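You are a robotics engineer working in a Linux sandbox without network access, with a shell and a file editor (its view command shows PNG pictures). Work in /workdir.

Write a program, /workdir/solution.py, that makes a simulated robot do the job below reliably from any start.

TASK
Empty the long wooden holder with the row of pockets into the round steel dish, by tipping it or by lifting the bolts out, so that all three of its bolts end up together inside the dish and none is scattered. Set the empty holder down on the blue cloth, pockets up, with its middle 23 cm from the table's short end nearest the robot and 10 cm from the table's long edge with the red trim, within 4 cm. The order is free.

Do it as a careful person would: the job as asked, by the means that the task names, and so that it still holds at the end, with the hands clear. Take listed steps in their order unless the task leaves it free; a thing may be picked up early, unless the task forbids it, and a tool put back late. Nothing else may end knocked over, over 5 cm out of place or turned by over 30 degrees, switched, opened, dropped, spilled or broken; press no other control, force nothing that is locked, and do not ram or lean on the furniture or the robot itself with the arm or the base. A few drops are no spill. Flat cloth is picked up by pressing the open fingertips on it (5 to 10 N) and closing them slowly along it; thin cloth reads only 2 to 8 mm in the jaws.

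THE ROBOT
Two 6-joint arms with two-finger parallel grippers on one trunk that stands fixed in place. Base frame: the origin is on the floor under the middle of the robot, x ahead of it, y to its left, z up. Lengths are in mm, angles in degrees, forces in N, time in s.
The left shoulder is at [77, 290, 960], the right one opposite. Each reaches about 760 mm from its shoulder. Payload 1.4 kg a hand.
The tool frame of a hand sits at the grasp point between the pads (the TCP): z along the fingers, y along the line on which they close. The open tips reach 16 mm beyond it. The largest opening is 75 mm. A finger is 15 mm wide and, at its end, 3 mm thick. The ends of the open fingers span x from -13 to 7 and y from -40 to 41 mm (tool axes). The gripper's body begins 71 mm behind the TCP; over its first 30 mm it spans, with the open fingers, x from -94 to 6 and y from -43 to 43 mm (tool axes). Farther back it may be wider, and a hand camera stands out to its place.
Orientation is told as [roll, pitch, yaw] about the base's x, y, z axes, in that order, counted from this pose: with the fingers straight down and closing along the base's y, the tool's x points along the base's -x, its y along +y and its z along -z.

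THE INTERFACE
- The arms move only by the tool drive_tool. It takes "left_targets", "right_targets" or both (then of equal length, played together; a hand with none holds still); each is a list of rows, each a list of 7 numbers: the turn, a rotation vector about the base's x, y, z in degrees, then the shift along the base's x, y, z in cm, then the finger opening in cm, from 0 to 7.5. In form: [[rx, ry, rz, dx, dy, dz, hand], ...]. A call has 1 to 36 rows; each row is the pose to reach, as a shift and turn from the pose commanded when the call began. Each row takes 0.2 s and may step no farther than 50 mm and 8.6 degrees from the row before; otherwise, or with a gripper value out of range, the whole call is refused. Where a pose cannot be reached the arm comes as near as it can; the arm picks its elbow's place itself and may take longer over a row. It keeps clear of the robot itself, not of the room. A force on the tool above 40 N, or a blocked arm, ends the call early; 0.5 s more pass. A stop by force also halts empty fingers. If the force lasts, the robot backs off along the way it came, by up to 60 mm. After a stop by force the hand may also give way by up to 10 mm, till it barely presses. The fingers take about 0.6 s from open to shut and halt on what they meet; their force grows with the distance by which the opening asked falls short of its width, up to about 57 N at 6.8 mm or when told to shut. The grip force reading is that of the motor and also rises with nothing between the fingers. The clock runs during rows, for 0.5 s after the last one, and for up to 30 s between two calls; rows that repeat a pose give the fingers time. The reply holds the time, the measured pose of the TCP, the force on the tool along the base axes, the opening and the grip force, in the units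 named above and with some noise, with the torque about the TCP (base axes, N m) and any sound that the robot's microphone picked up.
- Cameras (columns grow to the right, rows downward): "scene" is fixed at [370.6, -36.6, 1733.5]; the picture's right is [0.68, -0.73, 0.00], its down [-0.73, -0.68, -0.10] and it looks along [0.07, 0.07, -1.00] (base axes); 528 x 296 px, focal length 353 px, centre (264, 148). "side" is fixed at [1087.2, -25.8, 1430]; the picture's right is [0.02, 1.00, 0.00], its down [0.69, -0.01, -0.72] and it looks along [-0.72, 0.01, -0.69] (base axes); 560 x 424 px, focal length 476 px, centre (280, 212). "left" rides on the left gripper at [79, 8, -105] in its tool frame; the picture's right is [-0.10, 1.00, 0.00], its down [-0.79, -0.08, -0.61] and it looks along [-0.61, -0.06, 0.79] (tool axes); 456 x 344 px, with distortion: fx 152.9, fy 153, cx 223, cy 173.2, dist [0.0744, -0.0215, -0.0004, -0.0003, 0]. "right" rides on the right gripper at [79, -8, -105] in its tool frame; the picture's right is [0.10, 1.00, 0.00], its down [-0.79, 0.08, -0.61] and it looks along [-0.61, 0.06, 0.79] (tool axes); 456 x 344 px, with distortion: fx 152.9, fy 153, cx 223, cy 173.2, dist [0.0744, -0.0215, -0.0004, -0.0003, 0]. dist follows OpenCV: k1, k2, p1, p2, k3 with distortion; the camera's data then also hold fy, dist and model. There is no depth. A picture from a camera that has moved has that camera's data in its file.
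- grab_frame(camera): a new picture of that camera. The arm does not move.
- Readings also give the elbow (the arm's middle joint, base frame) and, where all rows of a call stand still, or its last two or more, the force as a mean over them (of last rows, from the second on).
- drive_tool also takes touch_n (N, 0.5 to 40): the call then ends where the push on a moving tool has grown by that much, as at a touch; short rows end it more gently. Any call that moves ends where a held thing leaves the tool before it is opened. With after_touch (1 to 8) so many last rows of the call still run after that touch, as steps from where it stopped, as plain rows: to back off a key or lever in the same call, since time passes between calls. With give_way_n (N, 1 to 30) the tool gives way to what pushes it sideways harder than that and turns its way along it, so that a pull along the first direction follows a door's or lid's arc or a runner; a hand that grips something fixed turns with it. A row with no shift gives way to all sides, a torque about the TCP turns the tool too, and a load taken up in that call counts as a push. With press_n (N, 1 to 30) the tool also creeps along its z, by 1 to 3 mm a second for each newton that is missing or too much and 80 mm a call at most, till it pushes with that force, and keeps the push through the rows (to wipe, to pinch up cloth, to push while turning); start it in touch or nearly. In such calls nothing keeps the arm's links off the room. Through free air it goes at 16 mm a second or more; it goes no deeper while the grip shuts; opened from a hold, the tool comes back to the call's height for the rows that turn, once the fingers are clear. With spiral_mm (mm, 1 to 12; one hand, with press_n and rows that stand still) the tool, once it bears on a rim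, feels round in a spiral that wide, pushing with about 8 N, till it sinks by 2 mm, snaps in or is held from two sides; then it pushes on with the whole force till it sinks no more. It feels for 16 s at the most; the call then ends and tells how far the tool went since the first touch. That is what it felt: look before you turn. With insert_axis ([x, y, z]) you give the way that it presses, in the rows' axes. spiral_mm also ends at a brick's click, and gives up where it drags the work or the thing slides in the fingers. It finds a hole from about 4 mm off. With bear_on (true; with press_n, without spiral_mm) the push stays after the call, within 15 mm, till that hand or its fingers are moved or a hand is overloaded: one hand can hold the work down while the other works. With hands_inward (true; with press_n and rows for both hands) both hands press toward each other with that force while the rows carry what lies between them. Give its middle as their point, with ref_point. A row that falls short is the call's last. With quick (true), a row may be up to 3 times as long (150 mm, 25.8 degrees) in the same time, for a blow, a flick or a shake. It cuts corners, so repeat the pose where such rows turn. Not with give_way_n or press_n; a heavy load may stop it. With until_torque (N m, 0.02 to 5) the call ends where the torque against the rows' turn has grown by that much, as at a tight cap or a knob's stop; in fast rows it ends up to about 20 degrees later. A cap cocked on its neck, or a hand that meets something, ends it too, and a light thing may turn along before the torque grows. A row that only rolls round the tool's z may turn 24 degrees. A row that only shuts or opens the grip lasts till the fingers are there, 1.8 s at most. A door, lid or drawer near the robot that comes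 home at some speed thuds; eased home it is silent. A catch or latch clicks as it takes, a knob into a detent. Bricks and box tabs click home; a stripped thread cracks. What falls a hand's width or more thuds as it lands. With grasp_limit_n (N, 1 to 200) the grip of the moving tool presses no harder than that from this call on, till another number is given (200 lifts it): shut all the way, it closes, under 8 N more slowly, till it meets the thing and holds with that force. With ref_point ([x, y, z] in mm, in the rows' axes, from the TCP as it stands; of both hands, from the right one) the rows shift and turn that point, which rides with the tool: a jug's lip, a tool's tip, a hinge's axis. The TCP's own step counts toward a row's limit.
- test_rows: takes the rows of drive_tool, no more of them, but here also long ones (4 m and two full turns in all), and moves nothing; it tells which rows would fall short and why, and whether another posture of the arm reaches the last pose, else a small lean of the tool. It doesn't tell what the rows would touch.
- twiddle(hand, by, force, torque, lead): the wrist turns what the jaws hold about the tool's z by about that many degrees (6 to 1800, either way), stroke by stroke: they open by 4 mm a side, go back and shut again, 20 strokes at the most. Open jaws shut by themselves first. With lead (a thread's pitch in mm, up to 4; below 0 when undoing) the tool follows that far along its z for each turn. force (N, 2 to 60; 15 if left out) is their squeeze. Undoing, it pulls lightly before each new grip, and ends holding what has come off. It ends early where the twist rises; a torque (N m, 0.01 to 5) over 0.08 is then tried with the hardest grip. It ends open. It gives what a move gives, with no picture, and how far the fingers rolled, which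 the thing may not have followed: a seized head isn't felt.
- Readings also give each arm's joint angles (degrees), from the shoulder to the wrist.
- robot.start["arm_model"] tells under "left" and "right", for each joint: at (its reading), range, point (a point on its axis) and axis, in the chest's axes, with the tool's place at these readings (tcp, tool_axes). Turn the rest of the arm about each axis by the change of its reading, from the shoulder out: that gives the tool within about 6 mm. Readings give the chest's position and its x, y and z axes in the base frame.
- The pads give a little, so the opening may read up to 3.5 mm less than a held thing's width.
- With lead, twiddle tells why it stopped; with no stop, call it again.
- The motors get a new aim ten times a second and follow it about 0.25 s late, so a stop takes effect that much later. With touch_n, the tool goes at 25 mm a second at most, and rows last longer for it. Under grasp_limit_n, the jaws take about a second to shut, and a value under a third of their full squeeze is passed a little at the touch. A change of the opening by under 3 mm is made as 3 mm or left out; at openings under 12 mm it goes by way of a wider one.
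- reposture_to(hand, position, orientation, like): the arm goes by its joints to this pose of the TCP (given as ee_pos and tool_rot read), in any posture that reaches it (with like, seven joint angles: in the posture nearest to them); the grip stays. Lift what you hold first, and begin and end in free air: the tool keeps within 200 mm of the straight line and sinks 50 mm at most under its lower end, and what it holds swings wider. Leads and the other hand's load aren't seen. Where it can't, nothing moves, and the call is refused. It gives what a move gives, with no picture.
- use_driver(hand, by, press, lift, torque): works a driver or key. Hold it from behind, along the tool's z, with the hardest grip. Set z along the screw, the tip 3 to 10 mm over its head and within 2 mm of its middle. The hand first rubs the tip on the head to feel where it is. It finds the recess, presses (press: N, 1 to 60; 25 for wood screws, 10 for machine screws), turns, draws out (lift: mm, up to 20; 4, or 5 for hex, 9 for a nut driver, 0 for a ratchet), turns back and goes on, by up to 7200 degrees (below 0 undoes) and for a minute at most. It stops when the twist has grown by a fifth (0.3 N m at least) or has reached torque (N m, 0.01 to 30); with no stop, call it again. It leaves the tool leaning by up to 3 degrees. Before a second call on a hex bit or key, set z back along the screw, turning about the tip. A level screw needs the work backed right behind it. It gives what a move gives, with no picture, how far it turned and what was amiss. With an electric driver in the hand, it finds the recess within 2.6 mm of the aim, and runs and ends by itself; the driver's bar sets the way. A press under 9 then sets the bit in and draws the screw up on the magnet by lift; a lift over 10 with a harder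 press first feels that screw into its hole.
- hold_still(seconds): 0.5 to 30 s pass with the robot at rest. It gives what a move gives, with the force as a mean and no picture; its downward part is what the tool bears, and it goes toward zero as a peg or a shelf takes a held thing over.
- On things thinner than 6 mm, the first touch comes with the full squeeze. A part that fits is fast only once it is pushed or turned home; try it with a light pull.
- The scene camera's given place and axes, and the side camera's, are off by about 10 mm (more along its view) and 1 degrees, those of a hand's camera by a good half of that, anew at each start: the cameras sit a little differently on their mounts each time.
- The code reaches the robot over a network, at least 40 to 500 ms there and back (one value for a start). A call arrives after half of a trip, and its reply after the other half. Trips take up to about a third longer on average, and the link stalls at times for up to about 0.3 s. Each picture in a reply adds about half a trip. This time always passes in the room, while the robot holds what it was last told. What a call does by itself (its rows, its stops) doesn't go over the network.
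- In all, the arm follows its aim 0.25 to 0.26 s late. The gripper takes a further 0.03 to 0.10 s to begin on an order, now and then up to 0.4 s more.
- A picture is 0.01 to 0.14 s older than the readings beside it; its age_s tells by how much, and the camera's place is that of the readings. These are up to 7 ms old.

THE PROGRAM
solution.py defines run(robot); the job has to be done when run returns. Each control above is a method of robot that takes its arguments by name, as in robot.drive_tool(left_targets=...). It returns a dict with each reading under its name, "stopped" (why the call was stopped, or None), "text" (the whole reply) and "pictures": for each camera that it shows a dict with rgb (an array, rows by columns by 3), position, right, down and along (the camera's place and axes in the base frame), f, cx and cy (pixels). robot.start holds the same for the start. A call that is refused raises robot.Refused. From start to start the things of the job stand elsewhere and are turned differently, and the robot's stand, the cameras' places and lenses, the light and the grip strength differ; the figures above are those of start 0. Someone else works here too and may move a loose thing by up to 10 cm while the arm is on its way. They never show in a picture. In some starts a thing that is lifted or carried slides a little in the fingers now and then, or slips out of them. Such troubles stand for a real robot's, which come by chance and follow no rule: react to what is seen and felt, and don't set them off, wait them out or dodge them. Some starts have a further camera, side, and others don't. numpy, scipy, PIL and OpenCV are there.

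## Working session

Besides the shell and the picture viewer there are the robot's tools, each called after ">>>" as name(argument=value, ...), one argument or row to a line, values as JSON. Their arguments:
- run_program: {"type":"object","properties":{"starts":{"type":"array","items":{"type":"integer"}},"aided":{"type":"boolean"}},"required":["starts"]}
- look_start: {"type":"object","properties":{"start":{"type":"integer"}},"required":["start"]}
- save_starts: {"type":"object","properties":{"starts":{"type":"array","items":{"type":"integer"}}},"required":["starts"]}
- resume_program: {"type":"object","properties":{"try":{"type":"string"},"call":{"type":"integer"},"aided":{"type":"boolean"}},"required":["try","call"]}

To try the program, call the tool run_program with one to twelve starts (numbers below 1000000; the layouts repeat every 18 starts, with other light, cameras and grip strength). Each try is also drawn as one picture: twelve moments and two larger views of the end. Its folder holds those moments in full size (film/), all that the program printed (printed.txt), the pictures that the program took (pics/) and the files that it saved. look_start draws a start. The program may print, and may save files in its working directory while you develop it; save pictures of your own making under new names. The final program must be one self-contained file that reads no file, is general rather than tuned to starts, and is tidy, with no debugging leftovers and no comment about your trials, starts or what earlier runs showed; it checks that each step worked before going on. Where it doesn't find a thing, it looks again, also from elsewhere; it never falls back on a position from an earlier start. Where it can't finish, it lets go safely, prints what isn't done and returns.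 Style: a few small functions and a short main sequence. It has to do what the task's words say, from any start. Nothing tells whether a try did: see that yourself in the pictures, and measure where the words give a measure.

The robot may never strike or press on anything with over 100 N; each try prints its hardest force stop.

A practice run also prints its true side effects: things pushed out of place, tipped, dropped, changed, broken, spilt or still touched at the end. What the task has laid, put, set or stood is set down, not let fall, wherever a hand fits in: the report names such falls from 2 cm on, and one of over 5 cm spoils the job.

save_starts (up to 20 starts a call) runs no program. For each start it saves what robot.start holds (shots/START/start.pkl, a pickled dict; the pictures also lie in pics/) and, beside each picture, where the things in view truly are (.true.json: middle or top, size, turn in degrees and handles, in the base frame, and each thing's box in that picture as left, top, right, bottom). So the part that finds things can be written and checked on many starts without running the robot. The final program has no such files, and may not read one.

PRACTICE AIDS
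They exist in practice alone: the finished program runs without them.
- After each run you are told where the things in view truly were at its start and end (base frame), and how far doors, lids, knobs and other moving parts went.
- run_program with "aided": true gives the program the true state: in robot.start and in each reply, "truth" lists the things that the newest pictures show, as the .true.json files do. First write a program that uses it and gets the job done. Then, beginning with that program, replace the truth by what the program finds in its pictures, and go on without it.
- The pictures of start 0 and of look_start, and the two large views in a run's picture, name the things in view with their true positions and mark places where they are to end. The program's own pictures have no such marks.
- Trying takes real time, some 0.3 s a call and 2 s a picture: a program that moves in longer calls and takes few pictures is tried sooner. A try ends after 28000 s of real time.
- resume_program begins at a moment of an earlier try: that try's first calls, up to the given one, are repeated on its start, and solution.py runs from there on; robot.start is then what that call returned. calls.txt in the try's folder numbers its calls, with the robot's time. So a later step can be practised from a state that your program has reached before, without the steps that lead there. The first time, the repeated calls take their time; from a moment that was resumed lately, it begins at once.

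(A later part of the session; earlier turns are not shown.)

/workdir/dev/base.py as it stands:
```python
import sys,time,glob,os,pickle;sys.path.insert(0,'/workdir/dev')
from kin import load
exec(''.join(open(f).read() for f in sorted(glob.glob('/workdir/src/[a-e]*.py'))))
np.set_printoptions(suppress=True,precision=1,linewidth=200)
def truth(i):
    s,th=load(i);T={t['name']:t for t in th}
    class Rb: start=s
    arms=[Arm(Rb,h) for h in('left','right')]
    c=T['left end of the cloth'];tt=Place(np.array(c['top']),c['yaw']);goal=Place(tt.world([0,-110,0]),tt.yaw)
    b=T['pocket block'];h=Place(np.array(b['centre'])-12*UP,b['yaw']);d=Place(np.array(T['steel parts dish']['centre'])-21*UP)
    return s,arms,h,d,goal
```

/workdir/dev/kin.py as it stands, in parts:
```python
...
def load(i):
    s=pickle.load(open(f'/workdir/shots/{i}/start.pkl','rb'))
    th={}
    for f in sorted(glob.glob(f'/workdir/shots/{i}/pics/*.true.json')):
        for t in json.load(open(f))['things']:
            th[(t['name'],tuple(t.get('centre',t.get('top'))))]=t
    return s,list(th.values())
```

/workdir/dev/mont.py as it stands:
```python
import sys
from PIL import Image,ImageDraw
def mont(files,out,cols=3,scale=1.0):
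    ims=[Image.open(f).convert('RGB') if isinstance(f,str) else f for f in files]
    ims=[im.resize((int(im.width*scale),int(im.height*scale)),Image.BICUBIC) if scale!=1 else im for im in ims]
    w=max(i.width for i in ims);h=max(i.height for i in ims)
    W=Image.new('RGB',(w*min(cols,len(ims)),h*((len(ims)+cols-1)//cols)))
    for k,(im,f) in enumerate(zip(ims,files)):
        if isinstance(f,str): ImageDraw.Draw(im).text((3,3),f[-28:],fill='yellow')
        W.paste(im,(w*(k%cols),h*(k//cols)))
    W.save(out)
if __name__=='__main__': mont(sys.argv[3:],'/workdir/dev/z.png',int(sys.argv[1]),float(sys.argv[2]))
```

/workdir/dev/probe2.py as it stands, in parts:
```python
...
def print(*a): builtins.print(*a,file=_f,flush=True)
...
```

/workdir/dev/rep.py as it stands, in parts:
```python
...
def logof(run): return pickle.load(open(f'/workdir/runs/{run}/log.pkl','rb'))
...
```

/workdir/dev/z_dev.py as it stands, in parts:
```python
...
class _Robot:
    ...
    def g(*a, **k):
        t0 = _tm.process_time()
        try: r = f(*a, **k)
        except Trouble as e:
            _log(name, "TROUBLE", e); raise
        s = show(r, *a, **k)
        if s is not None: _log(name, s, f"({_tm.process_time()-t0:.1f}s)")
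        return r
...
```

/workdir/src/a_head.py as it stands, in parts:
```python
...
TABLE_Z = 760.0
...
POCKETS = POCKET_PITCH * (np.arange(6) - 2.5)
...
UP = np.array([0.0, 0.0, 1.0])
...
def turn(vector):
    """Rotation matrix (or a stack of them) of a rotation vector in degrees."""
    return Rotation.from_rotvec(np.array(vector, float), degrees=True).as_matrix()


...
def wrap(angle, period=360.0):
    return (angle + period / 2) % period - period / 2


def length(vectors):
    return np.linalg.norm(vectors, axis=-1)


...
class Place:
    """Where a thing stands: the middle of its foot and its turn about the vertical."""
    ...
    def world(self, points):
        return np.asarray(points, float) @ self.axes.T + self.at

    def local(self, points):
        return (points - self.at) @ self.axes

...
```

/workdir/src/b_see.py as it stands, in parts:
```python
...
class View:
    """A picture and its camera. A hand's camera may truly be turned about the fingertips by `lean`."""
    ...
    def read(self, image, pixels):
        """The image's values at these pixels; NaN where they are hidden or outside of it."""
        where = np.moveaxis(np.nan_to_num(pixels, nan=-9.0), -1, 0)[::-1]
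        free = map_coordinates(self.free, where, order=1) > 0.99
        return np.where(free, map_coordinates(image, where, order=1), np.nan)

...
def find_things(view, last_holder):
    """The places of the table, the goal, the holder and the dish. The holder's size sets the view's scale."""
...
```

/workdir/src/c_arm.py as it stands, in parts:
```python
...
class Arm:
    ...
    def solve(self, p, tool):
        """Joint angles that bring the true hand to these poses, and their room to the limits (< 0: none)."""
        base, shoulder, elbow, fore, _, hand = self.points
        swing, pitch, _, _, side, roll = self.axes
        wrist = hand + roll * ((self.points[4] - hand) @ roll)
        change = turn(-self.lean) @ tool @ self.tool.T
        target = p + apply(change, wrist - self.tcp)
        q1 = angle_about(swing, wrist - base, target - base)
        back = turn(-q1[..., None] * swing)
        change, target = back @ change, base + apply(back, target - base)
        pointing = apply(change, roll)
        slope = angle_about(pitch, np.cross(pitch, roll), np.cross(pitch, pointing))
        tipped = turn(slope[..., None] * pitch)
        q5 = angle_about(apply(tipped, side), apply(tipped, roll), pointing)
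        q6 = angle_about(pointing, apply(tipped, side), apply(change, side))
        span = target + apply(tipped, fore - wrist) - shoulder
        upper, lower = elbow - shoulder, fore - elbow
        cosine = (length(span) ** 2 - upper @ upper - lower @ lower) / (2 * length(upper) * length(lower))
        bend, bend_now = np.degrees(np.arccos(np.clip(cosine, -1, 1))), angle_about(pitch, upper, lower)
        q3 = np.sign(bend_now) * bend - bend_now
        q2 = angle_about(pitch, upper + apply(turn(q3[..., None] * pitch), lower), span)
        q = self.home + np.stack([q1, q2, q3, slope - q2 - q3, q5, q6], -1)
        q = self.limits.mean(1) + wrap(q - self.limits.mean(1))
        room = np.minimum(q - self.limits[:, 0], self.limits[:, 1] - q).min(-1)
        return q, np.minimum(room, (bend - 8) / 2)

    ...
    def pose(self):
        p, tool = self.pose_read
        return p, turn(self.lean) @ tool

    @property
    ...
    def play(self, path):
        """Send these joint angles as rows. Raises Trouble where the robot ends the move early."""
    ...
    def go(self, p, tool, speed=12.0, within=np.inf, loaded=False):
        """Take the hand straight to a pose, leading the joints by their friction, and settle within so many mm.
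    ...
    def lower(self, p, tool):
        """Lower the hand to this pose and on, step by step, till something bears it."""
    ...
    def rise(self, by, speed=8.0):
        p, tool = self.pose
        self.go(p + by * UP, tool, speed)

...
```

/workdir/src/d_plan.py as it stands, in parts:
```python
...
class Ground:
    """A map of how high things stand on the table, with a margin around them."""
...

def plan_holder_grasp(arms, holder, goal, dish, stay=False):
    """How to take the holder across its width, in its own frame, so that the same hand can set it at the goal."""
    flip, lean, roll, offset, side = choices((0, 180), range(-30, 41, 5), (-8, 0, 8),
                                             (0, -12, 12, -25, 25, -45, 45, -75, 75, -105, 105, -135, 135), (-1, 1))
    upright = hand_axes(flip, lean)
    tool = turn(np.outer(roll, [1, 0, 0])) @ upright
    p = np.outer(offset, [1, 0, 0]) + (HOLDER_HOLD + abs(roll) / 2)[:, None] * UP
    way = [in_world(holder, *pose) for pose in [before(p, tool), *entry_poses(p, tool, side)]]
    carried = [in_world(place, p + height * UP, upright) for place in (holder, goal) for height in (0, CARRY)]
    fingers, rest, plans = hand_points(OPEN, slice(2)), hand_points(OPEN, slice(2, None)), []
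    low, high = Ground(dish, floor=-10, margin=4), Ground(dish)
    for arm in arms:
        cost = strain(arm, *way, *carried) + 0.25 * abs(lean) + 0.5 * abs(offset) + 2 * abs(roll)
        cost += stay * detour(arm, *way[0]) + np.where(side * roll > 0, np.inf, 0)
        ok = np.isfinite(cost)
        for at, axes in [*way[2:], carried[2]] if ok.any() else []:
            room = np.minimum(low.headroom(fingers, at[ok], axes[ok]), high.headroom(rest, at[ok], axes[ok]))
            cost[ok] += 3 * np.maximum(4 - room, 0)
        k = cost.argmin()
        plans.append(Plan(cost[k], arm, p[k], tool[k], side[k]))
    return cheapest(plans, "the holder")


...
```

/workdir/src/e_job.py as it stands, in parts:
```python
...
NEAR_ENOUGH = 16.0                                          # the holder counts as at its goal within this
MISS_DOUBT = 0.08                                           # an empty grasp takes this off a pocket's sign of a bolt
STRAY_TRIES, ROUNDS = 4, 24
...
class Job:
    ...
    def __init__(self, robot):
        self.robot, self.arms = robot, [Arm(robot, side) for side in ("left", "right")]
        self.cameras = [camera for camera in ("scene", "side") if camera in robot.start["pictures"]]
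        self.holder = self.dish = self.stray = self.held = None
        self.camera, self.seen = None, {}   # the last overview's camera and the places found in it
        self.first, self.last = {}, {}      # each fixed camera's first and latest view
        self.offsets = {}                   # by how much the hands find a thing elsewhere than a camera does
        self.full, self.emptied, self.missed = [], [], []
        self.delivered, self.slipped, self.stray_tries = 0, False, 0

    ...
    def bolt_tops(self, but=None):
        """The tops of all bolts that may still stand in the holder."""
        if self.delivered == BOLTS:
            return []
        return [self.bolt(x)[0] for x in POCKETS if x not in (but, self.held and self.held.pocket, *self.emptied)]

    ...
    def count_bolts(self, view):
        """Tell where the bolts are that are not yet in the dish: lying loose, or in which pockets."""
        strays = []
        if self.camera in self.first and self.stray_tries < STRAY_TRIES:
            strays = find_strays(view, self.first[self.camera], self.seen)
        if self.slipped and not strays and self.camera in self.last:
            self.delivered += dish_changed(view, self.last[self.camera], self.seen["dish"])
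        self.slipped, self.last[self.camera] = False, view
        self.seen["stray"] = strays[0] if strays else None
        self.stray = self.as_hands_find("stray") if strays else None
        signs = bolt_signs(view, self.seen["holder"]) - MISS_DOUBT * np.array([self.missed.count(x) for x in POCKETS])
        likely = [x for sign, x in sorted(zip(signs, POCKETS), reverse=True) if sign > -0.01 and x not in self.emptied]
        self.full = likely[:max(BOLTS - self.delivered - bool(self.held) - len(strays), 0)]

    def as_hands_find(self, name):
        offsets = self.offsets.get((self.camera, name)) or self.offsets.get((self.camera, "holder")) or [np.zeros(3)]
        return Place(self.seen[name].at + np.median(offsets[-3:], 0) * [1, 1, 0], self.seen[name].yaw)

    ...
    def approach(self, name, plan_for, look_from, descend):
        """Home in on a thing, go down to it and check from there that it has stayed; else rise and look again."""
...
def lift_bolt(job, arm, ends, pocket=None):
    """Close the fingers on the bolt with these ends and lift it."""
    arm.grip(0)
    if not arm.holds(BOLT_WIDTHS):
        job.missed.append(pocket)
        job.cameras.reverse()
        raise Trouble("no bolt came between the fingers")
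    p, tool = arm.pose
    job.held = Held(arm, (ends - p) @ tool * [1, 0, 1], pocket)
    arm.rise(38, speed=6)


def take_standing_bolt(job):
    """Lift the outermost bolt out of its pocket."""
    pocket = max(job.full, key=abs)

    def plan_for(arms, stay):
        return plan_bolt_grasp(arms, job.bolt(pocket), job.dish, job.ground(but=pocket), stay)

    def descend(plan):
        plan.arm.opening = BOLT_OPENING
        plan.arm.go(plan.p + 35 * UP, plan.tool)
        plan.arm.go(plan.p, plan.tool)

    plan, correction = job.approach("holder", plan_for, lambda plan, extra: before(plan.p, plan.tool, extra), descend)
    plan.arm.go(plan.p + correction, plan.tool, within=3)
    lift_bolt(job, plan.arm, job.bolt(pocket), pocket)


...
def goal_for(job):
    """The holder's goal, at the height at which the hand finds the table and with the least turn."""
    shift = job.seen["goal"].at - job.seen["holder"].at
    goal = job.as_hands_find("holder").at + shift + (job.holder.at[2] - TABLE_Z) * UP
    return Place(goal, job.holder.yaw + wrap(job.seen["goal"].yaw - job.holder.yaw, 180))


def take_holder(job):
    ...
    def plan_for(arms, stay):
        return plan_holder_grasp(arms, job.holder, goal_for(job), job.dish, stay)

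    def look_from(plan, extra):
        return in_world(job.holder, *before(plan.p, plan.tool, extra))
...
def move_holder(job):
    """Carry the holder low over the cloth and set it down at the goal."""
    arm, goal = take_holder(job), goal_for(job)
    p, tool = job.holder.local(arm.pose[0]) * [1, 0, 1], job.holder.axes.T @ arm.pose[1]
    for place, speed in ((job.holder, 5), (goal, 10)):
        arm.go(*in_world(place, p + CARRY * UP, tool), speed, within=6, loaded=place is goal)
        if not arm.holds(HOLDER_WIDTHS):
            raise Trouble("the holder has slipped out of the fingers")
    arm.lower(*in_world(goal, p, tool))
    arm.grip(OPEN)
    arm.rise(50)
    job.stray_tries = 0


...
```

View /workdir/dev/z.png

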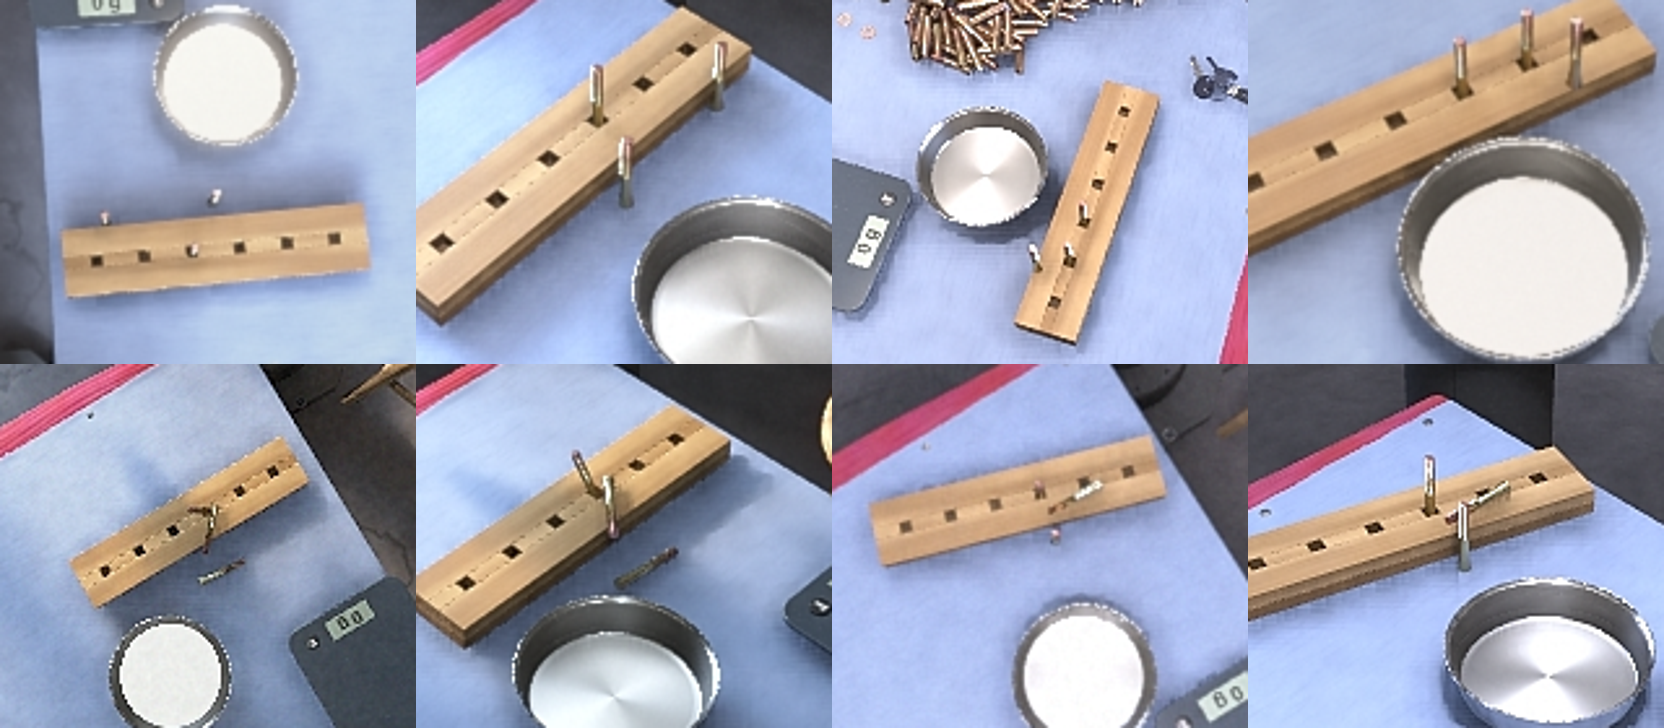

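```bash
cd /workdir; cat > dev/sub.py <<'E'
def sub(f,a,b,n=1):
    f='/workdir/src/'+f if not f.startswith('/') else f
    s=open(f).read(); assert s.count(a)>=1,(f,a); open(f,'w').write(s.replace(a,b) if n==0 else s.replace(a,b,n))
E
python3 - <<'E'
exec(open('/workdir/dev/sub.py').read())
sub('c_arm.py','''        p, tool = self.pose
        self.go(p + by * UP, tool, speed)
''','''        """Raise the hand, drawing it back as well where the arm does not reach straight up."""
        p, tool = self.pose
        ends = p + by * UP - np.outer([0, 10, 20, 35, 50], tool[:, 2])
        self.go(ends[(self.solve(ends, tool)[1] > 0).argmax()], tool, speed)
''')
sub('c_arm.py','''        change = turn(-self.lean) @ tool @ self.tool.T
''','''        change = np.broadcast_to(turn(-self.lean) @ tool @ self.tool.T, (*np.shape(p), 3))
''')
sub('d_plan.py','def plan_holder_grasp(arms, holder, goal, dish, stay=False):','def plan_holder_grasp(arms, holder, goal, dish, bolts, stay=False):')
sub('d_plan.py','low, high = Ground(dish, floor=-10, margin=4), Ground(dish)','low, high = Ground(dish, floor=-10, margin=4), Ground(dish, bolts)')
f='e_job.py'
sub(f,'job.dish, stay)\n\n    def look_from','job.dish, job.bolt_tops(), stay)\n\n    def look_from')
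sub(f,'MISS_DOUBT = 0.08                                           # an empty grasp takes this off a pocket\'s sign of a bolt','TRY_DOUBT = 0.08                                            # each try at a pocket takes this off its sign of a bolt')
sub(f,'self.full, self.emptied, self.missed = [], [], []','self.full, self.emptied, self.tried = [], [], []')
sub(f,'''MISS_DOUBT * np.array([self.missed.count(x) for x in POCKETS])
        likely = [x for sign, x in sorted(zip(signs, POCKETS), reverse=True) if sign > -0.01 and x not in self.emptied]
        self.full = likely[''','''TRY_DOUBT * np.array([self.tried.count(x) for x in POCKETS])
        signs[np.isin(POCKETS, self.emptied)] = -np.inf
        likely = [POCKETS[k] for k in np.argsort(-signs) if signs[k] > 0.4 * max(signs.max(), 0) - 0.01]
        self.full = likely[''')
sub(f,'''        job.missed.append(pocket)
''','')
sub(f,'''    plan, correction = job.approach(''','''    job.tried.append(pocket)
    plan, correction = job.approach(''')
sub(f,'''    arm.rise(50)
    job.stray_tries = 0''','''    arm.rise(50)
    job.tried, job.stray_tries = [], 0''')
sub(f,'''    shift = job.seen["goal"].at - job.seen["holder"].at
    goal = job.as_hands_find("holder").at + shift + (job.holder.at[2] - TABLE_Z) * UP
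    return Place(goal, job.holder.yaw + wrap(job.seen["goal"].yaw - job.holder.yaw, 180))''','''    goal = job.as_hands_find("goal")
    return Place(goal.at + (job.holder.at[2] - TABLE_Z) * UP, job.holder.yaw + wrap(goal.yaw - job.holder.yaw, 180))''')
sub(f,'self.held and self.held.pocket','self.held.pocket if self.held else None')
E
echo '{}' > dev/drops.json; dev/build.sh; cat > dev/res.py <<'E'
"""summary of a run from the logs"""
exec(open('/workdir/dev/rep.py').read())
for r in sorted(glob.glob(f'/workdir/runs/{sys.argv[1]}_start*'),key=lambda r:int(r.split('start')[1])):
    L=pickle.load(open(r+'/log.pkl','rb'));T={};txt=open(r+'/log.txt').read().split('\n')
    sc=[e for e in L if e['cam']in('scene','side') and e['truth']]
    moves=[]
    for e in L:
        for t in e['truth'] or []:
            if t['name'] in('pocket block','steel parts dish') and t['name'] in T:
                d=length(np.array(t['centre'])-T[t['name']]['centre'])
                if d>4: moves.append(f"{t['name'][:5]}@{e['n']}:{d:.0f}")
            T[t['name']]=t
    out=''
    if 'left end of the cloth' in T:
        c=T['left end of the cloth'];g=Place(Place(np.array(c['top']),c['yaw']).world([0,-110,0]),c['yaw']);out=g.local(np.array(T['pocket block']['centre']))[:2]
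    print(r.split('/')[-1],out,moves,'None:',[l.split()[2] for l in txt if 'moved None' in l],'t',txt[-2].split()[0],[l[7:70] for l in txt if 'TROUBLE' in l or 'sound' in l.lower()][:4])
E
```

```text
1262 solution.py
```

>>> run_program(
  starts=[47,48,49,50,51,52,53,54,55,56,57,58],
  aided=true,
)

```text
start 47: the program ran to its end; ended at 175 s after 83 calls; force stops 0; side effects: none; picture: runs/012_start47/film.png
truly, at the start (base frame, mm): cone bolt middle [485.0, 102.0, 804.0], turned -63.0 degrees; steel parts dish middle [672.0, 106.0, 781.0], turned -45.0 degrees; cone bolt middle [508.0, 57.0, 804.0], turned -43.0 degrees; sleeved bolt middle [530.0, 13.0, 804.0], turned -23.0 degrees; pocket block middle [542.0, -10.0, 772.0], turned -63.0 degrees; left end of the cloth top [516.0, -21.0, 760.0], turned -45.0 degrees
truly, at the end (base frame, mm): cone bolt middle [652.0, 92.0, 779.0], turned -130.0 degrees; steel parts dish middle [672.0, 106.0, 781.0], turned -45.0 degrees; cone bolt middle [671.0, 120.0, 779.0], turned 57.0 degrees; sleeved bolt middle [667.0, 154.0, 779.0], turned 96.0 degrees; pocket block middle [436.0, -89.0, 772.0], turned -45.0 degrees; left end of the cloth top [516.0, -21.0, 760.0], turned -45.0 degrees
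truly, parts that move: digital scale tare button slides from 0 (shut) to 2 (open) mm: -0 at the start, -0 to -0 on the way, -0 at the end; black-headed key turns from 0 (shut) to 50 (open) degrees: 0 at the start, 0 to 0 on the way, 0 at the end; steel key turns from 0 (shut) to 50 (open) degrees: -0 at the start, -0 to -0 on the way, -0 at the end

start 48: the program ran to its end; ended at 174 s after 81 calls; force stops 0; side effects: none; picture: runs/012_start48/film.png
truly, at the start (base frame, mm): cone bolt middle [401.0, 83.0, 804.0], turned -39.0 degrees; steel parts dish middle [655.0, 77.0, 781.0], turned 34.0 degrees; cone bolt middle [440.0, 52.0, 804.0], turned -19.0 degrees; sleeved bolt middle [479.0, 21.0, 804.0], turned 1.0 degrees; pocket block middle [499.0, 5.0, 772.0], turned -39.0 degrees; left end of the cloth top [516.0, -21.0, 760.0], turned -45.0 degrees; digital scale tare button middle [610.0, 231.0, 779.0], slid to -0.0 (shut 0.0, open 2.0); digital scale middle [631.0, 330.0, 769.0], turned -45.0 degrees
truly, at the end (base frame, mm): cone bolt middle [672.0, 115.0, 779.0], turned 60.0 degrees; steel parts dish middle [655.0, 77.0, 781.0], turned 34.0 degrees; cone bolt middle [658.0, 98.0, 779.0], turned -120.0 degrees; sleeved bolt middle [651.0, 90.0, 779.0], turned 52.0 degrees; pocket block middle [439.0, -93.0, 772.0], turned -45.0 degrees; left end of the cloth top [516.0, -21.0, 760.0], turned -45.0 degrees
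truly, parts that move: digital scale tare button slides from 0 (shut) to 2 (open) mm: -0 at the start, -0 to -0 on the way, -0 at the end; black-headed key turns from 0 (shut) to 50 (open) degrees: 0 at the start, 0 to 0 on the way, 0 at the end; steel key turns from 0 (shut) to 50 (open) degrees: -0 at the start, -0 to -0 on the way, -0 at the end

start 49: the program ran to its end; ended at 202 s after 89 calls; force stops 0; side effects: none; picture: runs/012_start49/film.png
truly, at the start (base frame, mm): cone bolt middle [544.0, -20.0, 804.0], turned -45.0 degrees; steel parts dish middle [724.0, -17.0, 781.0], turned -45.0 degrees; cone bolt middle [579.0, -56.0, 804.0], turned -25.0 degrees; sleeved bolt middle [615.0, -91.0, 804.0], turned -5.0 degrees; pocket block middle [632.0, -109.0, 772.0], turned -45.0 degrees; left end of the cloth top [516.0, -21.0, 760.0], turned -45.0 degrees
truly, at the end (base frame, mm): cone bolt middle [708.0, -53.0, 779.0], turned 88.0 degrees; steel parts dish middle [724.0, -17.0, 781.0], turned -45.0 degrees; cone bolt middle [709.0, 15.0, 779.0], turned -100.0 degrees; sleeved bolt middle [717.0, -27.0, 783.0], turned 133.0 degrees; pocket block middle [436.0, -93.0, 772.0], turned -46.0 degrees; left end of the cloth top [516.0, -21.0, 760.0], turned -45.0 degrees
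truly, parts that move: digital scale tare button slides from 0 (shut) to 2 (open) mm: -0 at the start, -0 to -0 on the way, -0 at the end; black-headed key turns from 0 (shut) to 50 (open) degrees: 0 at the start, 0 to 0 on the way, 0 at the end; steel key turns from 0 (shut) to 50 (open) degrees: -0 at the start, -0 to -0 on the way, -0 at the end

start 50: the program ran to its end; ended at 198 s after 79 calls; force stops 0; side effects: none; picture: runs/012_start50/film.png
truly, at the start (base frame, mm): cone bolt middle [418.0, 105.0, 804.0], turned -45.0 degrees; steel parts dish middle [701.0, 53.0, 781.0], turned 49.0 degrees; cone bolt middle [453.0, 70.0, 804.0], turned -25.0 degrees; sleeved bolt middle [489.0, 35.0, 804.0], turned -5.0 degrees; pocket block middle [506.0, 17.0, 772.0], turned -45.0 degrees; left end of the cloth top [516.0, -21.0, 760.0], turned -45.0 degrees; digital scale tare button middle [619.0, 221.0, 779.0], slid to -0.0 (shut 0.0, open 2.0); digital scale middle [641.0, 321.0, 769.0], turned -45.0 degrees
truly, at the end (base frame, mm): cone bolt middle [721.0, 97.0, 779.0], turned -111.0 degrees; steel parts dish middle [701.0, 53.0, 781.0], turned 49.0 degrees; cone bolt middle [717.0, 88.0, 779.0], turned 60.0 degrees; sleeved bolt middle [690.0, 44.0, 779.0], turned -72.0 degrees; pocket block middle [441.0, -90.0, 772.0], turned -45.0 degrees; left end of the cloth top [516.0, -21.0, 760.0], turned -45.0 degrees
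truly, parts that move: digital scale tare button slides from 0 (shut) to 2 (open) mm: -0 at the start, -0 to -0 on the way, -0 at the end; black-headed key turns from 0 (shut) to 50 (open) degrees: 0 at the start, 0 to 0 on the way, 0 at the end; steel key turns from 0 (shut) to 50 (open) degrees: -0 at the start, -0 to -0 on the way, -0 at the end

start 51: the program ran to its end; ended at 170 s after 85 calls; force stops 0; side effects: none; picture: runs/012_start51/film.png
truly, at the start (base frame, mm): cone bolt middle [504.0, -32.0, 804.0], turned -47.0 degrees; steel parts dish middle [705.0, 2.0, 781.0], turned -45.0 degrees; cone bolt middle [539.0, -68.0, 804.0], turned -27.0 degrees; sleeved bolt middle [573.0, -105.0, 804.0], turned -7.0 degrees; pocket block middle [590.0, -123.0, 772.0], turned -47.0 degrees; left end of the cloth top [516.0, -21.0, 760.0], turned -45.0 degrees; key bunch middle [683.0, -347.0, 767.0], turned -45.0 degrees
truly, at the end (base frame, mm): cone bolt middle [715.0, -21.0, 779.0], turned 135.0 degrees; steel parts dish middle [705.0, 2.0, 781.0], turned -45.0 degrees; cone bolt middle [711.0, -6.0, 779.0], turned 126.0 degrees; sleeved bolt middle [657.0, 9.0, 779.0], turned 169.0 degrees; pocket block middle [443.0, -86.0, 772.0], turned -45.0 degrees; left end of the cloth top [516.0, -21.0, 760.0], turned -45.0 degrees
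truly, parts that move: digital scale tare button slides from 0 (shut) to 2 (open) mm: -0 at the start, -0 to -0 on the way, -0 at the end; black-headed key turns from 0 (shut) to 50 (open) degrees: 0 at the start, 0 to 0 on the way, 0 at the end; steel key turns from 0 (shut) to 50 (open) degrees: -0 at the start, -0 to -0 on the way, -0 at the end

start 52: the program ran to its end; ended at 190 s after 91 calls; force stops 0; side effects: none; picture: runs/012_start52/film.png
truly, at the start (base frame, mm): cone bolt middle [416.0, 60.0, 804.0], turned -61.0 degrees; steel parts dish middle [641.0, 66.0, 781.0], turned -45.0 degrees; cone bolt middle [440.0, 16.0, 804.0], turned -41.0 degrees; sleeved bolt middle [464.0, -28.0, 804.0], turned -21.0 degrees; pocket block middle [476.0, -50.0, 772.0], turned -61.0 degrees; left end of the cloth top [552.0, -57.0, 760.0], turned -45.0 degrees; digital scale tare button middle [662.0, 178.0, 779.0], slid to -0.0 (shut 0.0, open 2.0)
truly, at the end (base frame, mm): cone bolt middle [637.0, 69.0, 779.0], turned -143.0 degrees; steel parts dish middle [641.0, 66.0, 781.0], turned -45.0 degrees; cone bolt middle [625.0, 111.0, 779.0], turned -74.0 degrees; sleeved bolt middle [624.0, 101.0, 779.0], turned 106.0 degrees; pocket block middle [477.0, -126.0, 772.0], turned -45.0 degrees; left end of the cloth top [552.0, -57.0, 760.0], turned -45.0 degrees
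truly, parts that move: digital scale tare button slides from 0 (shut) to 2 (open) mm: -0 at the start, -0 to -0 on the way, -0 at the end; black-headed key turns from 0 (shut) to 50 (open) degrees: 0 at the start, 0 to 0 on the way, 0 at the end; steel key turns from 0 (shut) to 50 (open) degrees: -0 at the start, -0 to -0 on the way, -0 at the end

start 53: the program ran to its end; ended at 196 s after 87 calls; force stops 0; side effects: none; picture: runs/012_start53/film.png
truly, at the start (base frame, mm): cone bolt middle [430.0, 77.0, 804.0], turned -48.0 degrees; steel parts dish middle [682.0, 77.0, 781.0], turned -147.0 degrees; cone bolt middle [463.0, 40.0, 804.0], turned -28.0 degrees; sleeved bolt middle [497.0, 3.0, 804.0], turned -8.0 degrees; pocket block middle [513.0, -15.0, 772.0], turned -48.0 degrees; left end of the cloth top [516.0, -21.0, 760.0], turned -45.0 degrees; digital scale tare button middle [624.0, 216.0, 779.0], slid to -0.0 (shut 0.0, open 2.0)
truly, at the end (base frame, mm): cone bolt middle [699.0, 107.0, 779.0], turned -134.0 degrees; steel parts dish middle [682.0, 77.0, 781.0], turned -147.0 degrees; cone bolt middle [675.0, 67.0, 779.0], turned -46.0 degrees; sleeved bolt middle [674.0, 32.0, 779.0], turned 62.0 degrees; pocket block middle [438.0, -95.0, 772.0], turned -46.0 degrees; left end of the cloth top [516.0, -21.0, 760.0], turned -45.0 degrees
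truly, parts that move: digital scale tare button slides from 0 (shut) to 2 (open) mm: -0 at the start, -0 to -0 on the way, -0 at the end; black-headed key turns from 0 (shut) to 50 (open) degrees: 0 at the start, 0 to 0 on the way, 0 at the end; steel key turns from 0 (shut) to 50 (open) degrees: -0 at the start, -0 to -0 on the way, -0 at the end
Trying again: a move ended early: None.

start 54: the program ran to its end; ended at 174 s after 83 calls; force stops 0; side effects: none; picture: runs/012_start54/film.png
truly, at the start (base frame, mm): cone bolt middle [400.0, 47.0, 804.0], turned -44.0 degrees; steel parts dish middle [635.0, 72.0, 781.0], turned -45.0 degrees; cone bolt middle [436.0, 12.0, 804.0], turned -24.0 degrees; sleeved bolt middle [473.0, -22.0, 804.0], turned -4.0 degrees; pocket block middle [491.0, -40.0, 772.0], turned -44.0 degrees; left end of the cloth top [552.0, -57.0, 760.0], turned -45.0 degrees; digital scale tare button middle [655.0, 185.0, 779.0], slid to -0.0 (shut 0.0, open 2.0)
truly, at the end (base frame, mm): cone bolt middle [644.0, 100.0, 779.0], turned -125.0 degrees; steel parts dish middle [635.0, 72.0, 781.0], turned -45.0 degrees; cone bolt middle [650.0, 93.0, 786.0], turned -30.0 degrees; sleeved bolt middle [653.0, 38.0, 779.0], turned -59.0 degrees; pocket block middle [472.0, -129.0, 772.0], turned -45.0 degrees; left end of the cloth top [552.0, -57.0, 760.0], turned -45.0 degrees
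truly, parts that move: digital scale tare button slides from 0 (shut) to 2 (open) mm: -0 at the start, -0 to -0 on the way, -0 at the end; black-headed key turns from 0 (shut) to 50 (open) degrees: 0 at the start, 0 to 0 on the way, 0 at the end; steel key turns from 0 (shut) to 50 (open) degrees: -0 at the start, -0 to -0 on the way, -0 at the end

start 55: the program ran to its end; ended at 205 s after 97 calls; force stops 0; side effects: none; picture: runs/012_start55/film.png
truly, at the start (base frame, mm): cone bolt middle [399.0, 74.0, 804.0], turned -54.0 degrees; steel parts dish middle [625.0, 82.0, 781.0], turned -45.0 degrees; cone bolt middle [428.0, 34.0, 804.0], turned -34.0 degrees; sleeved bolt middle [458.0, -6.0, 804.0], turned -14.0 degrees; pocket block middle [472.0, -27.0, 772.0], turned -54.0 degrees; left end of the cloth top [552.0, -56.0, 760.0], turned -45.0 degrees; digital scale tare button middle [646.0, 195.0, 779.0], slid to -0.0 (shut 0.0, open 2.0)
truly, at the end (base frame, mm): cone bolt middle [649.0, 123.0, 779.0], turned 56.0 degrees; steel parts dish middle [625.0, 82.0, 781.0], turned -45.0 degrees; cone bolt middle [621.0, 75.0, 779.0], turned -41.0 degrees; sleeved bolt middle [625.0, 99.0, 784.0], turned -91.0 degrees; pocket block middle [479.0, -129.0, 772.0], turned -45.0 degrees; left end of the cloth top [552.0, -56.0, 760.0], turned -45.0 degrees
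truly, parts that move: digital scale tare button slides from 0 (shut) to 2 (open) mm: -0 at the start, -0 to -0 on the way, -0 at the end; black-headed key turns from 0 (shut) to 50 (open) degrees: 0 at the start, 0 to 0 on the way, 0 at the end; steel key turns from 0 (shut) to 50 (open) degrees: -0 at the start, -0 to -0 on the way, -0 at the end

start 56: the program ran to its end; ended at 185 s after 88 calls; force stops 0; side effects: none; picture: runs/012_start56/film.png
truly, at the start (base frame, mm): cone bolt middle [468.0, 51.0, 804.0], turned -92.0 degrees; steel parts dish middle [600.0, -108.0, 781.0], turned -90.0 degrees; cone bolt middle [466.0, 1.0, 804.0], turned -72.0 degrees; sleeved bolt middle [464.0, -49.0, 804.0], turned -52.0 degrees; pocket block middle [463.0, -74.0, 772.0], turned -92.0 degrees; left end of the cloth top [450.0, 70.0, 760.0], turned -90.0 degrees; key bunch middle [337.0, -278.0, 767.0], turned -90.0 degrees; black-headed key middle [391.0, -276.0, 763.0], turned to 0.0 degrees (shut 0.0, open 50.0); steel key middle [373.0, -296.0, 766.0], turned to -0.0 degrees (shut 0.0, open 50.0); flat washer middle [367.0, -421.0, 761.0], turned 153.0 degrees; expansion sleeve middle [455.0, -406.0, 766.0], turned 127.0 degrees; flat washer middle [386.0, -436.0, 761.0], turned 74.0 degrees; expansion sleeve middle [499.0, -387.0, 766.0], turned 165.0 degrees; flat washer middle [429.0, -429.0, 764.0], turned -26.0 degrees; flat washer middle [417.0, -442.0, 769.0], turned -158.0 degrees; flat washer middle [395.0, -447.0, 766.0], turned 46.0 degrees
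truly, at the end (base frame, mm): cone bolt middle [635.0, -76.0, 779.0], turned -137.0 degrees; steel parts dish middle [600.0, -108.0, 781.0], turned -90.0 degrees; cone bolt middle [599.0, -140.0, 779.0], turned -75.0 degrees; sleeved bolt middle [581.0, -106.0, 779.0], turned -80.0 degrees; pocket block middle [348.0, 66.0, 772.0], turned -92.0 degrees; left end of the cloth top [450.0, 70.0, 760.0], turned -90.0 degrees; expansion sleeve middle [318.0, -485.0, 766.0], turned -87.0 degrees; expansion sleeve middle [327.0, -507.0, 766.0], turned 91.0 degrees; expansion sleeve middle [328.0, -520.0, 766.0], turned 89.0 degrees; expansion sleeve middle [331.0, -535.0, 766.0], turned 89.0 degrees; expansion sleeve middle [328.0, -550.0, 766.0], turned 90.0 degrees; expansion sleeve middle [335.0, -566.0, 766.0], turned -87.0 degrees; flat washer middle [371.0, -486.0, 767.0], turned 174.0 degrees; flat washer middle [367.0, -477.0, 764.0], turned 120.0 degrees; flat washer middle [387.0, -485.0, 772.0], turned 125.0 degrees; flat washer middle [373.0, -503.0, 763.0], turned 36.0 degrees
truly, parts that move: black-headed key turns from 0 (shut) to 50 (open) degrees: 0 at the start, 0 to 0 on the way, 0 at the end; steel key turns from 0 (shut) to 50 (open) degrees: -0 at the start, -0 to -0 on the way, -0 at the end; digital scale tare button slides from 0 (shut) to 2 (open) mm: -0 at the start, -0 to -0 on the way, -0 at the end

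start 57: the program ran to its end; ended at 207 s after 85 calls; force stops 0; side effects: none; picture: runs/012_start57/film.png
truly, at the start (base frame, mm): cone bolt middle [523.0, -53.0, 804.0], turned -36.0 degrees; steel parts dish middle [714.0, -7.0, 781.0], turned -45.0 degrees; cone bolt middle [564.0, -82.0, 804.0], turned -16.0 degrees; sleeved bolt middle [605.0, -111.0, 804.0], turned 4.0 degrees; pocket block middle [625.0, -126.0, 772.0], turned -36.0 degrees; left end of the cloth top [516.0, -21.0, 760.0], turned -45.0 degrees
truly, at the end (base frame, mm): cone bolt middle [708.0, 41.0, 779.0], turned -81.0 degrees; steel parts dish middle [714.0, -7.0, 781.0], turned -45.0 degrees; cone bolt middle [695.0, 5.0, 779.0], turned 72.0 degrees; sleeved bolt middle [699.0, -49.0, 779.0], turned -116.0 degrees; pocket block middle [446.0, -90.0, 772.0], turned -44.0 degrees; left end of the cloth top [516.0, -21.0, 760.0], turned -45.0 degrees
truly, parts that move: digital scale tare button slides from 0 (shut) to 2 (open) mm: -0 at the start, -0 to -0 on the way, -0 at the end; black-headed key turns from 0 (shut) to 50 (open) degrees: 0 at the start, 0 to 0 on the way, 0 at the end; steel key turns from 0 (shut) to 50 (open) degrees: -0 at the start, -0 to -0 on the way, -0 at the end

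start 58: the program ran to its end; ended at 182 s after 88 calls; force stops 0; side effects: none; picture: runs/012_start58/film.png
truly, at the start (base frame, mm): cone bolt middle [429.0, 99.0, 804.0], turned -89.0 degrees; steel parts dish middle [611.0, -130.0, 781.0], turned -99.0 degrees; cone bolt middle [430.0, 49.0, 804.0], turned -69.0 degrees; sleeved bolt middle [431.0, -1.0, 804.0], turned -49.0 degrees; pocket block middle [432.0, -26.0, 772.0], turned -89.0 degrees; left end of the cloth top [400.0, 20.0, 760.0], turned -90.0 degrees; black-headed key middle [341.0, -326.0, 763.0], turned to 0.0 degrees (shut 0.0, open 50.0); key bunch middle [287.0, -328.0, 767.0], turned -90.0 degrees; steel key middle [323.0, -346.0, 766.0], turned to -0.0 degrees (shut 0.0, open 50.0); expansion sleeve middle [570.0, -295.0, 766.0], turned 18.0 degrees; expansion sleeve middle [588.0, -310.0, 788.0], turned -159.0 degrees; expansion sleeve middle [593.0, -288.0, 777.0], turned -65.0 degrees; expansion sleeve middle [600.0, -300.0, 788.0], turned 16.0 degrees; expansion sleeve middle [516.0, -396.0, 777.0], turned 146.0 degrees; expansion sleeve middle [449.0, -437.0, 766.0], turned 165.0 degrees; expansion sleeve middle [405.0, -456.0, 766.0], turned 127.0 degrees
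truly, at the end (base frame, mm): cone bolt middle [647.0, -99.0, 779.0], turned 41.0 degrees; steel parts dish middle [611.0, -130.0, 781.0], turned -99.0 degrees; cone bolt middle [638.0, -112.0, 779.0], turned -151.0 degrees; sleeved bolt middle [620.0, -109.0, 779.0], turned 51.0 degrees; pocket block middle [299.0, 18.0, 772.0], turned -90.0 degrees; left end of the cloth top [400.0, 20.0, 760.0], turned -90.0 degrees; expansion sleeve middle [268.0, -535.0, 766.0], turned -87.0 degrees; expansion sleeve middle [276.0, -557.0, 766.0], turned 91.0 degrees; flat washer middle [321.0, -536.0, 767.0], turned 174.0 degrees; flat washer middle [317.0, -527.0, 764.0], turned 120.0 degrees; flat washer middle [317.0, -471.0, 761.0], turned 153.0 degrees; flat washer middle [337.0, -535.0, 772.0], turned 125.0 degrees; flat washer middle [320.0, -502.0, 761.0], turned -20.0 degrees; flat washer middle [324.0, -521.0, 764.0], turned -40.0 degrees; flat washer middle [351.0, -529.0, 774.0], turned -57.0 degrees; expansion sleeve middle [278.0, -570.0, 766.0], turned 89.0 degrees
truly, parts that move: black-headed key turns from 0 (shut) to 50 (open) degrees: 0 at the start, 0 to 0 on the way, 0 at the end; steel key turns from 0 (shut) to 50 (open) degrees: -0 at the start, -0 to -0 on the way, -0 at the end; digital scale tare button slides from 0 (shut) to 2 (open) mm: -0 at the start, -0 to -0 on the way, -0 at the end
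```

```bash
cd /workdir; python3 dev/res.py 012; grep -B14 -A12 -m1 TROUBLE runs/012_start53/log.txt | cut -c1-190
```

```text
012_start47 [-8.5  5.3] ['pocke@83:131'] None: [] t 174.9 []
012_start48 [-3.5  4.6] ['pocke@81:115'] None: [] t 174.1 []
012_start49 [-5.7  2.5] ['pocke@89:197'] None: [] t 201.1 []
012_start50 [-4.2  8.2] ['pocke@77:125'] None: [] t 195.7 ["find_table TROUBLE the table's end is not in sight", "find_table TROUBLE the table's end is not in sight"]
012_start51 [-5.7 12.4] ['pocke@84:151'] None: [] t 169.1 ["find_table TROUBLE the table's end is not in sight"]
012_start52 [-4.2  8.2] ['pocke@91:77'] None: [] t 189.8 []
012_start53 [-2.8  2.5] ['pocke@87:110'] None: [] t 195.9 ['play TROUBLE a move ended early: None', 'go TROUBLE a move ended early: None', 'go TROUBLE out of reach']
012_start54 [-5.7  2.5] ['pocke@83:92'] None: [] t 173.4 []
012_start55 [-0.   6.8] ['pocke@97:100'] None: [] t 204.8 []
012_start56 [4. 8.] ['pocke@88:181'] None: ['dish', 'dish'] t 185.3 []
012_start57 [-0.7 11.7] ['pocke@84:183'] None: [] t 204.8 ["find_table TROUBLE the table's end is not in sight"]
012_start58 [2. 9.] ['pocke@88:140'] None: ['holder'] t 181.6 []
 165.4 go to [527.2  -2.2 775.4] miss [-1.3 -1.7 -0.9] [-0.3  0.1 -0.4] (0.0s)
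 167.0    #75 l n=3 [526.   -3.6 774.8] w 69.9 54.2 F [ 2.1 -1.6 -0.6] 
 169.6    #76 l n=9 [520.2  -3.  779.5] w 69.9 54.3 F [ 1.  -0.4 -4.6] 
 171.8    #77 l n=7 [517.3  -0.6 787.1] w 69.9 54.3 F [ 0.1  0.2 -5.1] 
 174.0    #78 l n=7 [521.5  -4.1 792. ] w 69.9 53.4 F [-1.9  1.4 -4.6] 
 174.0 go to [523.7  -5.7 794.8] miss [-2.2  1.6 -2.8] [0.3 0.4 0.1] (0.0s)
 177.8    #79 l n=15 [446.6 -83.9 790.1] w 69.9 53.7 F [-2.2  2.  -5.5] 
 177.8 go to [448.9 -87.8 794.8] miss [-2.3  3.9 -4.7] [ 0.7  0.5 -0. ] (0.0s)
 181.0    #80 l n=12 [446.8 -84.1 775.7] w 69.9 54.4 F [-4.3  4.5 -2.6] 
 181.0 go to [448.9 -87.8 774.8] miss [-2.1  3.7  0.9] [0.7 0.5 0. ] (0.0s)
 183.0    #81 l n=6 [446.6 -84.3 775.5] w 69.9 54.0 F [-5.2  5.6  1. ] 
 183.0 go to [448.9 -87.8 766.8] miss [-2.3  3.5  8.7] [0.7 0.5 0. ] (0.0s)
 185.1    #82 l n=3 [447.4 -82.6 775.5] w 75.0 0.0 F [ 0.2 -0.6 -0.3] 
 188.1    #83 l n=11 [450.1 -84.6 832. ] w 75.0 0.1 F [ 6.1 -5.3  0. ] 
 188.1 play TROUBLE a move ended early: None
 188.1 go TROUBLE a move ended early: None
 189.4    #84 l n=3 [449.5 -83.9 831.3] w 75.0 0.0 F [ 3.8 -3.6 -0.4] 
 189.4 go TROUBLE out of reach
 194.9    #85 l n=23 [253.9 491.7 997.1] w 75.0 0.1 F [2.9 1.3 0.9] 
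 195.9    #86 l n=0 [251.7 490.7 995.4] w 75.0 0.1 F [3.1 2.2 1.4] 
 195.9 anchor q - aim [ 0.3  0.7 -0.6  0.3  0.1  0.5] (0.0s)
 195.9 bolt_signs [1.7 2.6 5.  4.1 3.1 4.2] (0.0s)
 195.9 survey scene holder [ 431.8 -105.9] -45.3 dish [670.5  71.7] goal [ 435.6 -105.9] -45.5 full [] stray None delivered 3 (0.6s)
```

```bash
cd /workdir; cat > /tmp/a.py <<'E'
exec(open('/workdir/dev/rep.py').read())
P=pickle.load(open('/workdir/runs/012_start53/play.pkl','rb'))
for s,path,q,o in P[-8:]: print(s,path[-1],q)
ims=[]
for run in ('012_start50','012_start51','012_start57'):
    L=[e for e in logof(run) if e['cam']=='scene']
    r=[]
    for e in L:
        try: find_things(View(e['pic']),None);r.append('ok')
        except Trouble as t:
            r.append(str(t)[:12])
            if len(ims)<1+('012_start50','012_start51','012_start57').index(run): ims.append(Image.fromarray(e['pic']['rgb']))
    print(run,r)
mont(ims,'/workdir/dev/z.png',3,1.1)
s,arms,h,d,goal=truth(17);print(arms[0].limits.T)
E
python3 /tmp/a.py; grep -B3 -A1 TROUBLE runs/012_start57/log.txt | cut -c1-200; head -12 runs/012_start57/calls.txt | cut -c1-100
```

```text
left [ 32.5  68.1  36.6  55.   82.8 -15.8] [ 32.3  70.6  37.2  56.   82.5 -16.2]
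left [ 32.6  67.5  37.5  53.1  82.6 -15.9] [ 32.4  69.4  38.7  53.9  82.5 -16.1]
left [44.6 63.2 46.2 47.7 87.7 -2.5] [44.3 65.3 47.3 48.7 87.4 -3. ]
left [44.5 65.9 48.3 44.3 87.2 -2.7] [44.3 66.3 48.6 46.3 87.4 -3. ]
left [44.5 66.5 48.7 43.1 87.2 -2.7] [44.3 66.3 48.6 46.2 87.5 -3. ]
left [44.5 66.5 48.7 43.1 87.2 -2.7] [44.2 66.2 48.8 46.2 87.6 -3.1]
left [44.2 71.2 25.8 66.3 87.8 -3.1] [44.2 71.2 25.9 66.3 87.8 -3.1]
left [-45.1  -0.2 100.4  70.   90.    0. ] [-44.7   0.6  99.2  70.3  90.1   0.7]
012_start50 ['ok', 'ok', 'ok', 'ok', 'ok', "the table's ", "the table's "]
012_start51 ['ok', 'ok', 'ok', 'ok', 'ok', "the table's ", 'ok']
012_start57 ['ok', 'ok', 'ok', 'ok', 'ok', "the table's ", 'ok']
[[-148.  -88.    2.  -88.    2. -118.]
 [ 173.  118.  175.   88.  178.  118.]]
 200.4    #82 r n=11 [448.8 -86.  838.3] w 74.9 0.0 F [ 1.6  2.  -0.8] 
 200.4 go to [448.9 -84.8 838.3] miss [-0.1 -1.2  0. ] [-0.1  0.3 -0.1] (0.0s)
 204.8    #83 r n=17 [ 253.1 -490.2  997.7] w 74.9 0.0 F [1.2 0.6 0. ] 
 204.8 find_table TROUBLE the table's end is not in sight
 204.8 bolt_signs [1.1 2.4 2.6 3.4 3.8 3.3] (0.0s)
1 3.8 s drive_tool
2 7.3 s drive_tool
3 7.8 s grab_frame
4 8.4 s grab_frame
5 9.1 s grab_frame
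6 15.1 s drive_tool
7 15.6 s grab_frame
8 18.7 s drive_tool
9 21.1 s drive_tool
10 21.5 s grab_frame
11 24.2 s drive_tool
12 26.1 s drive_tool
```

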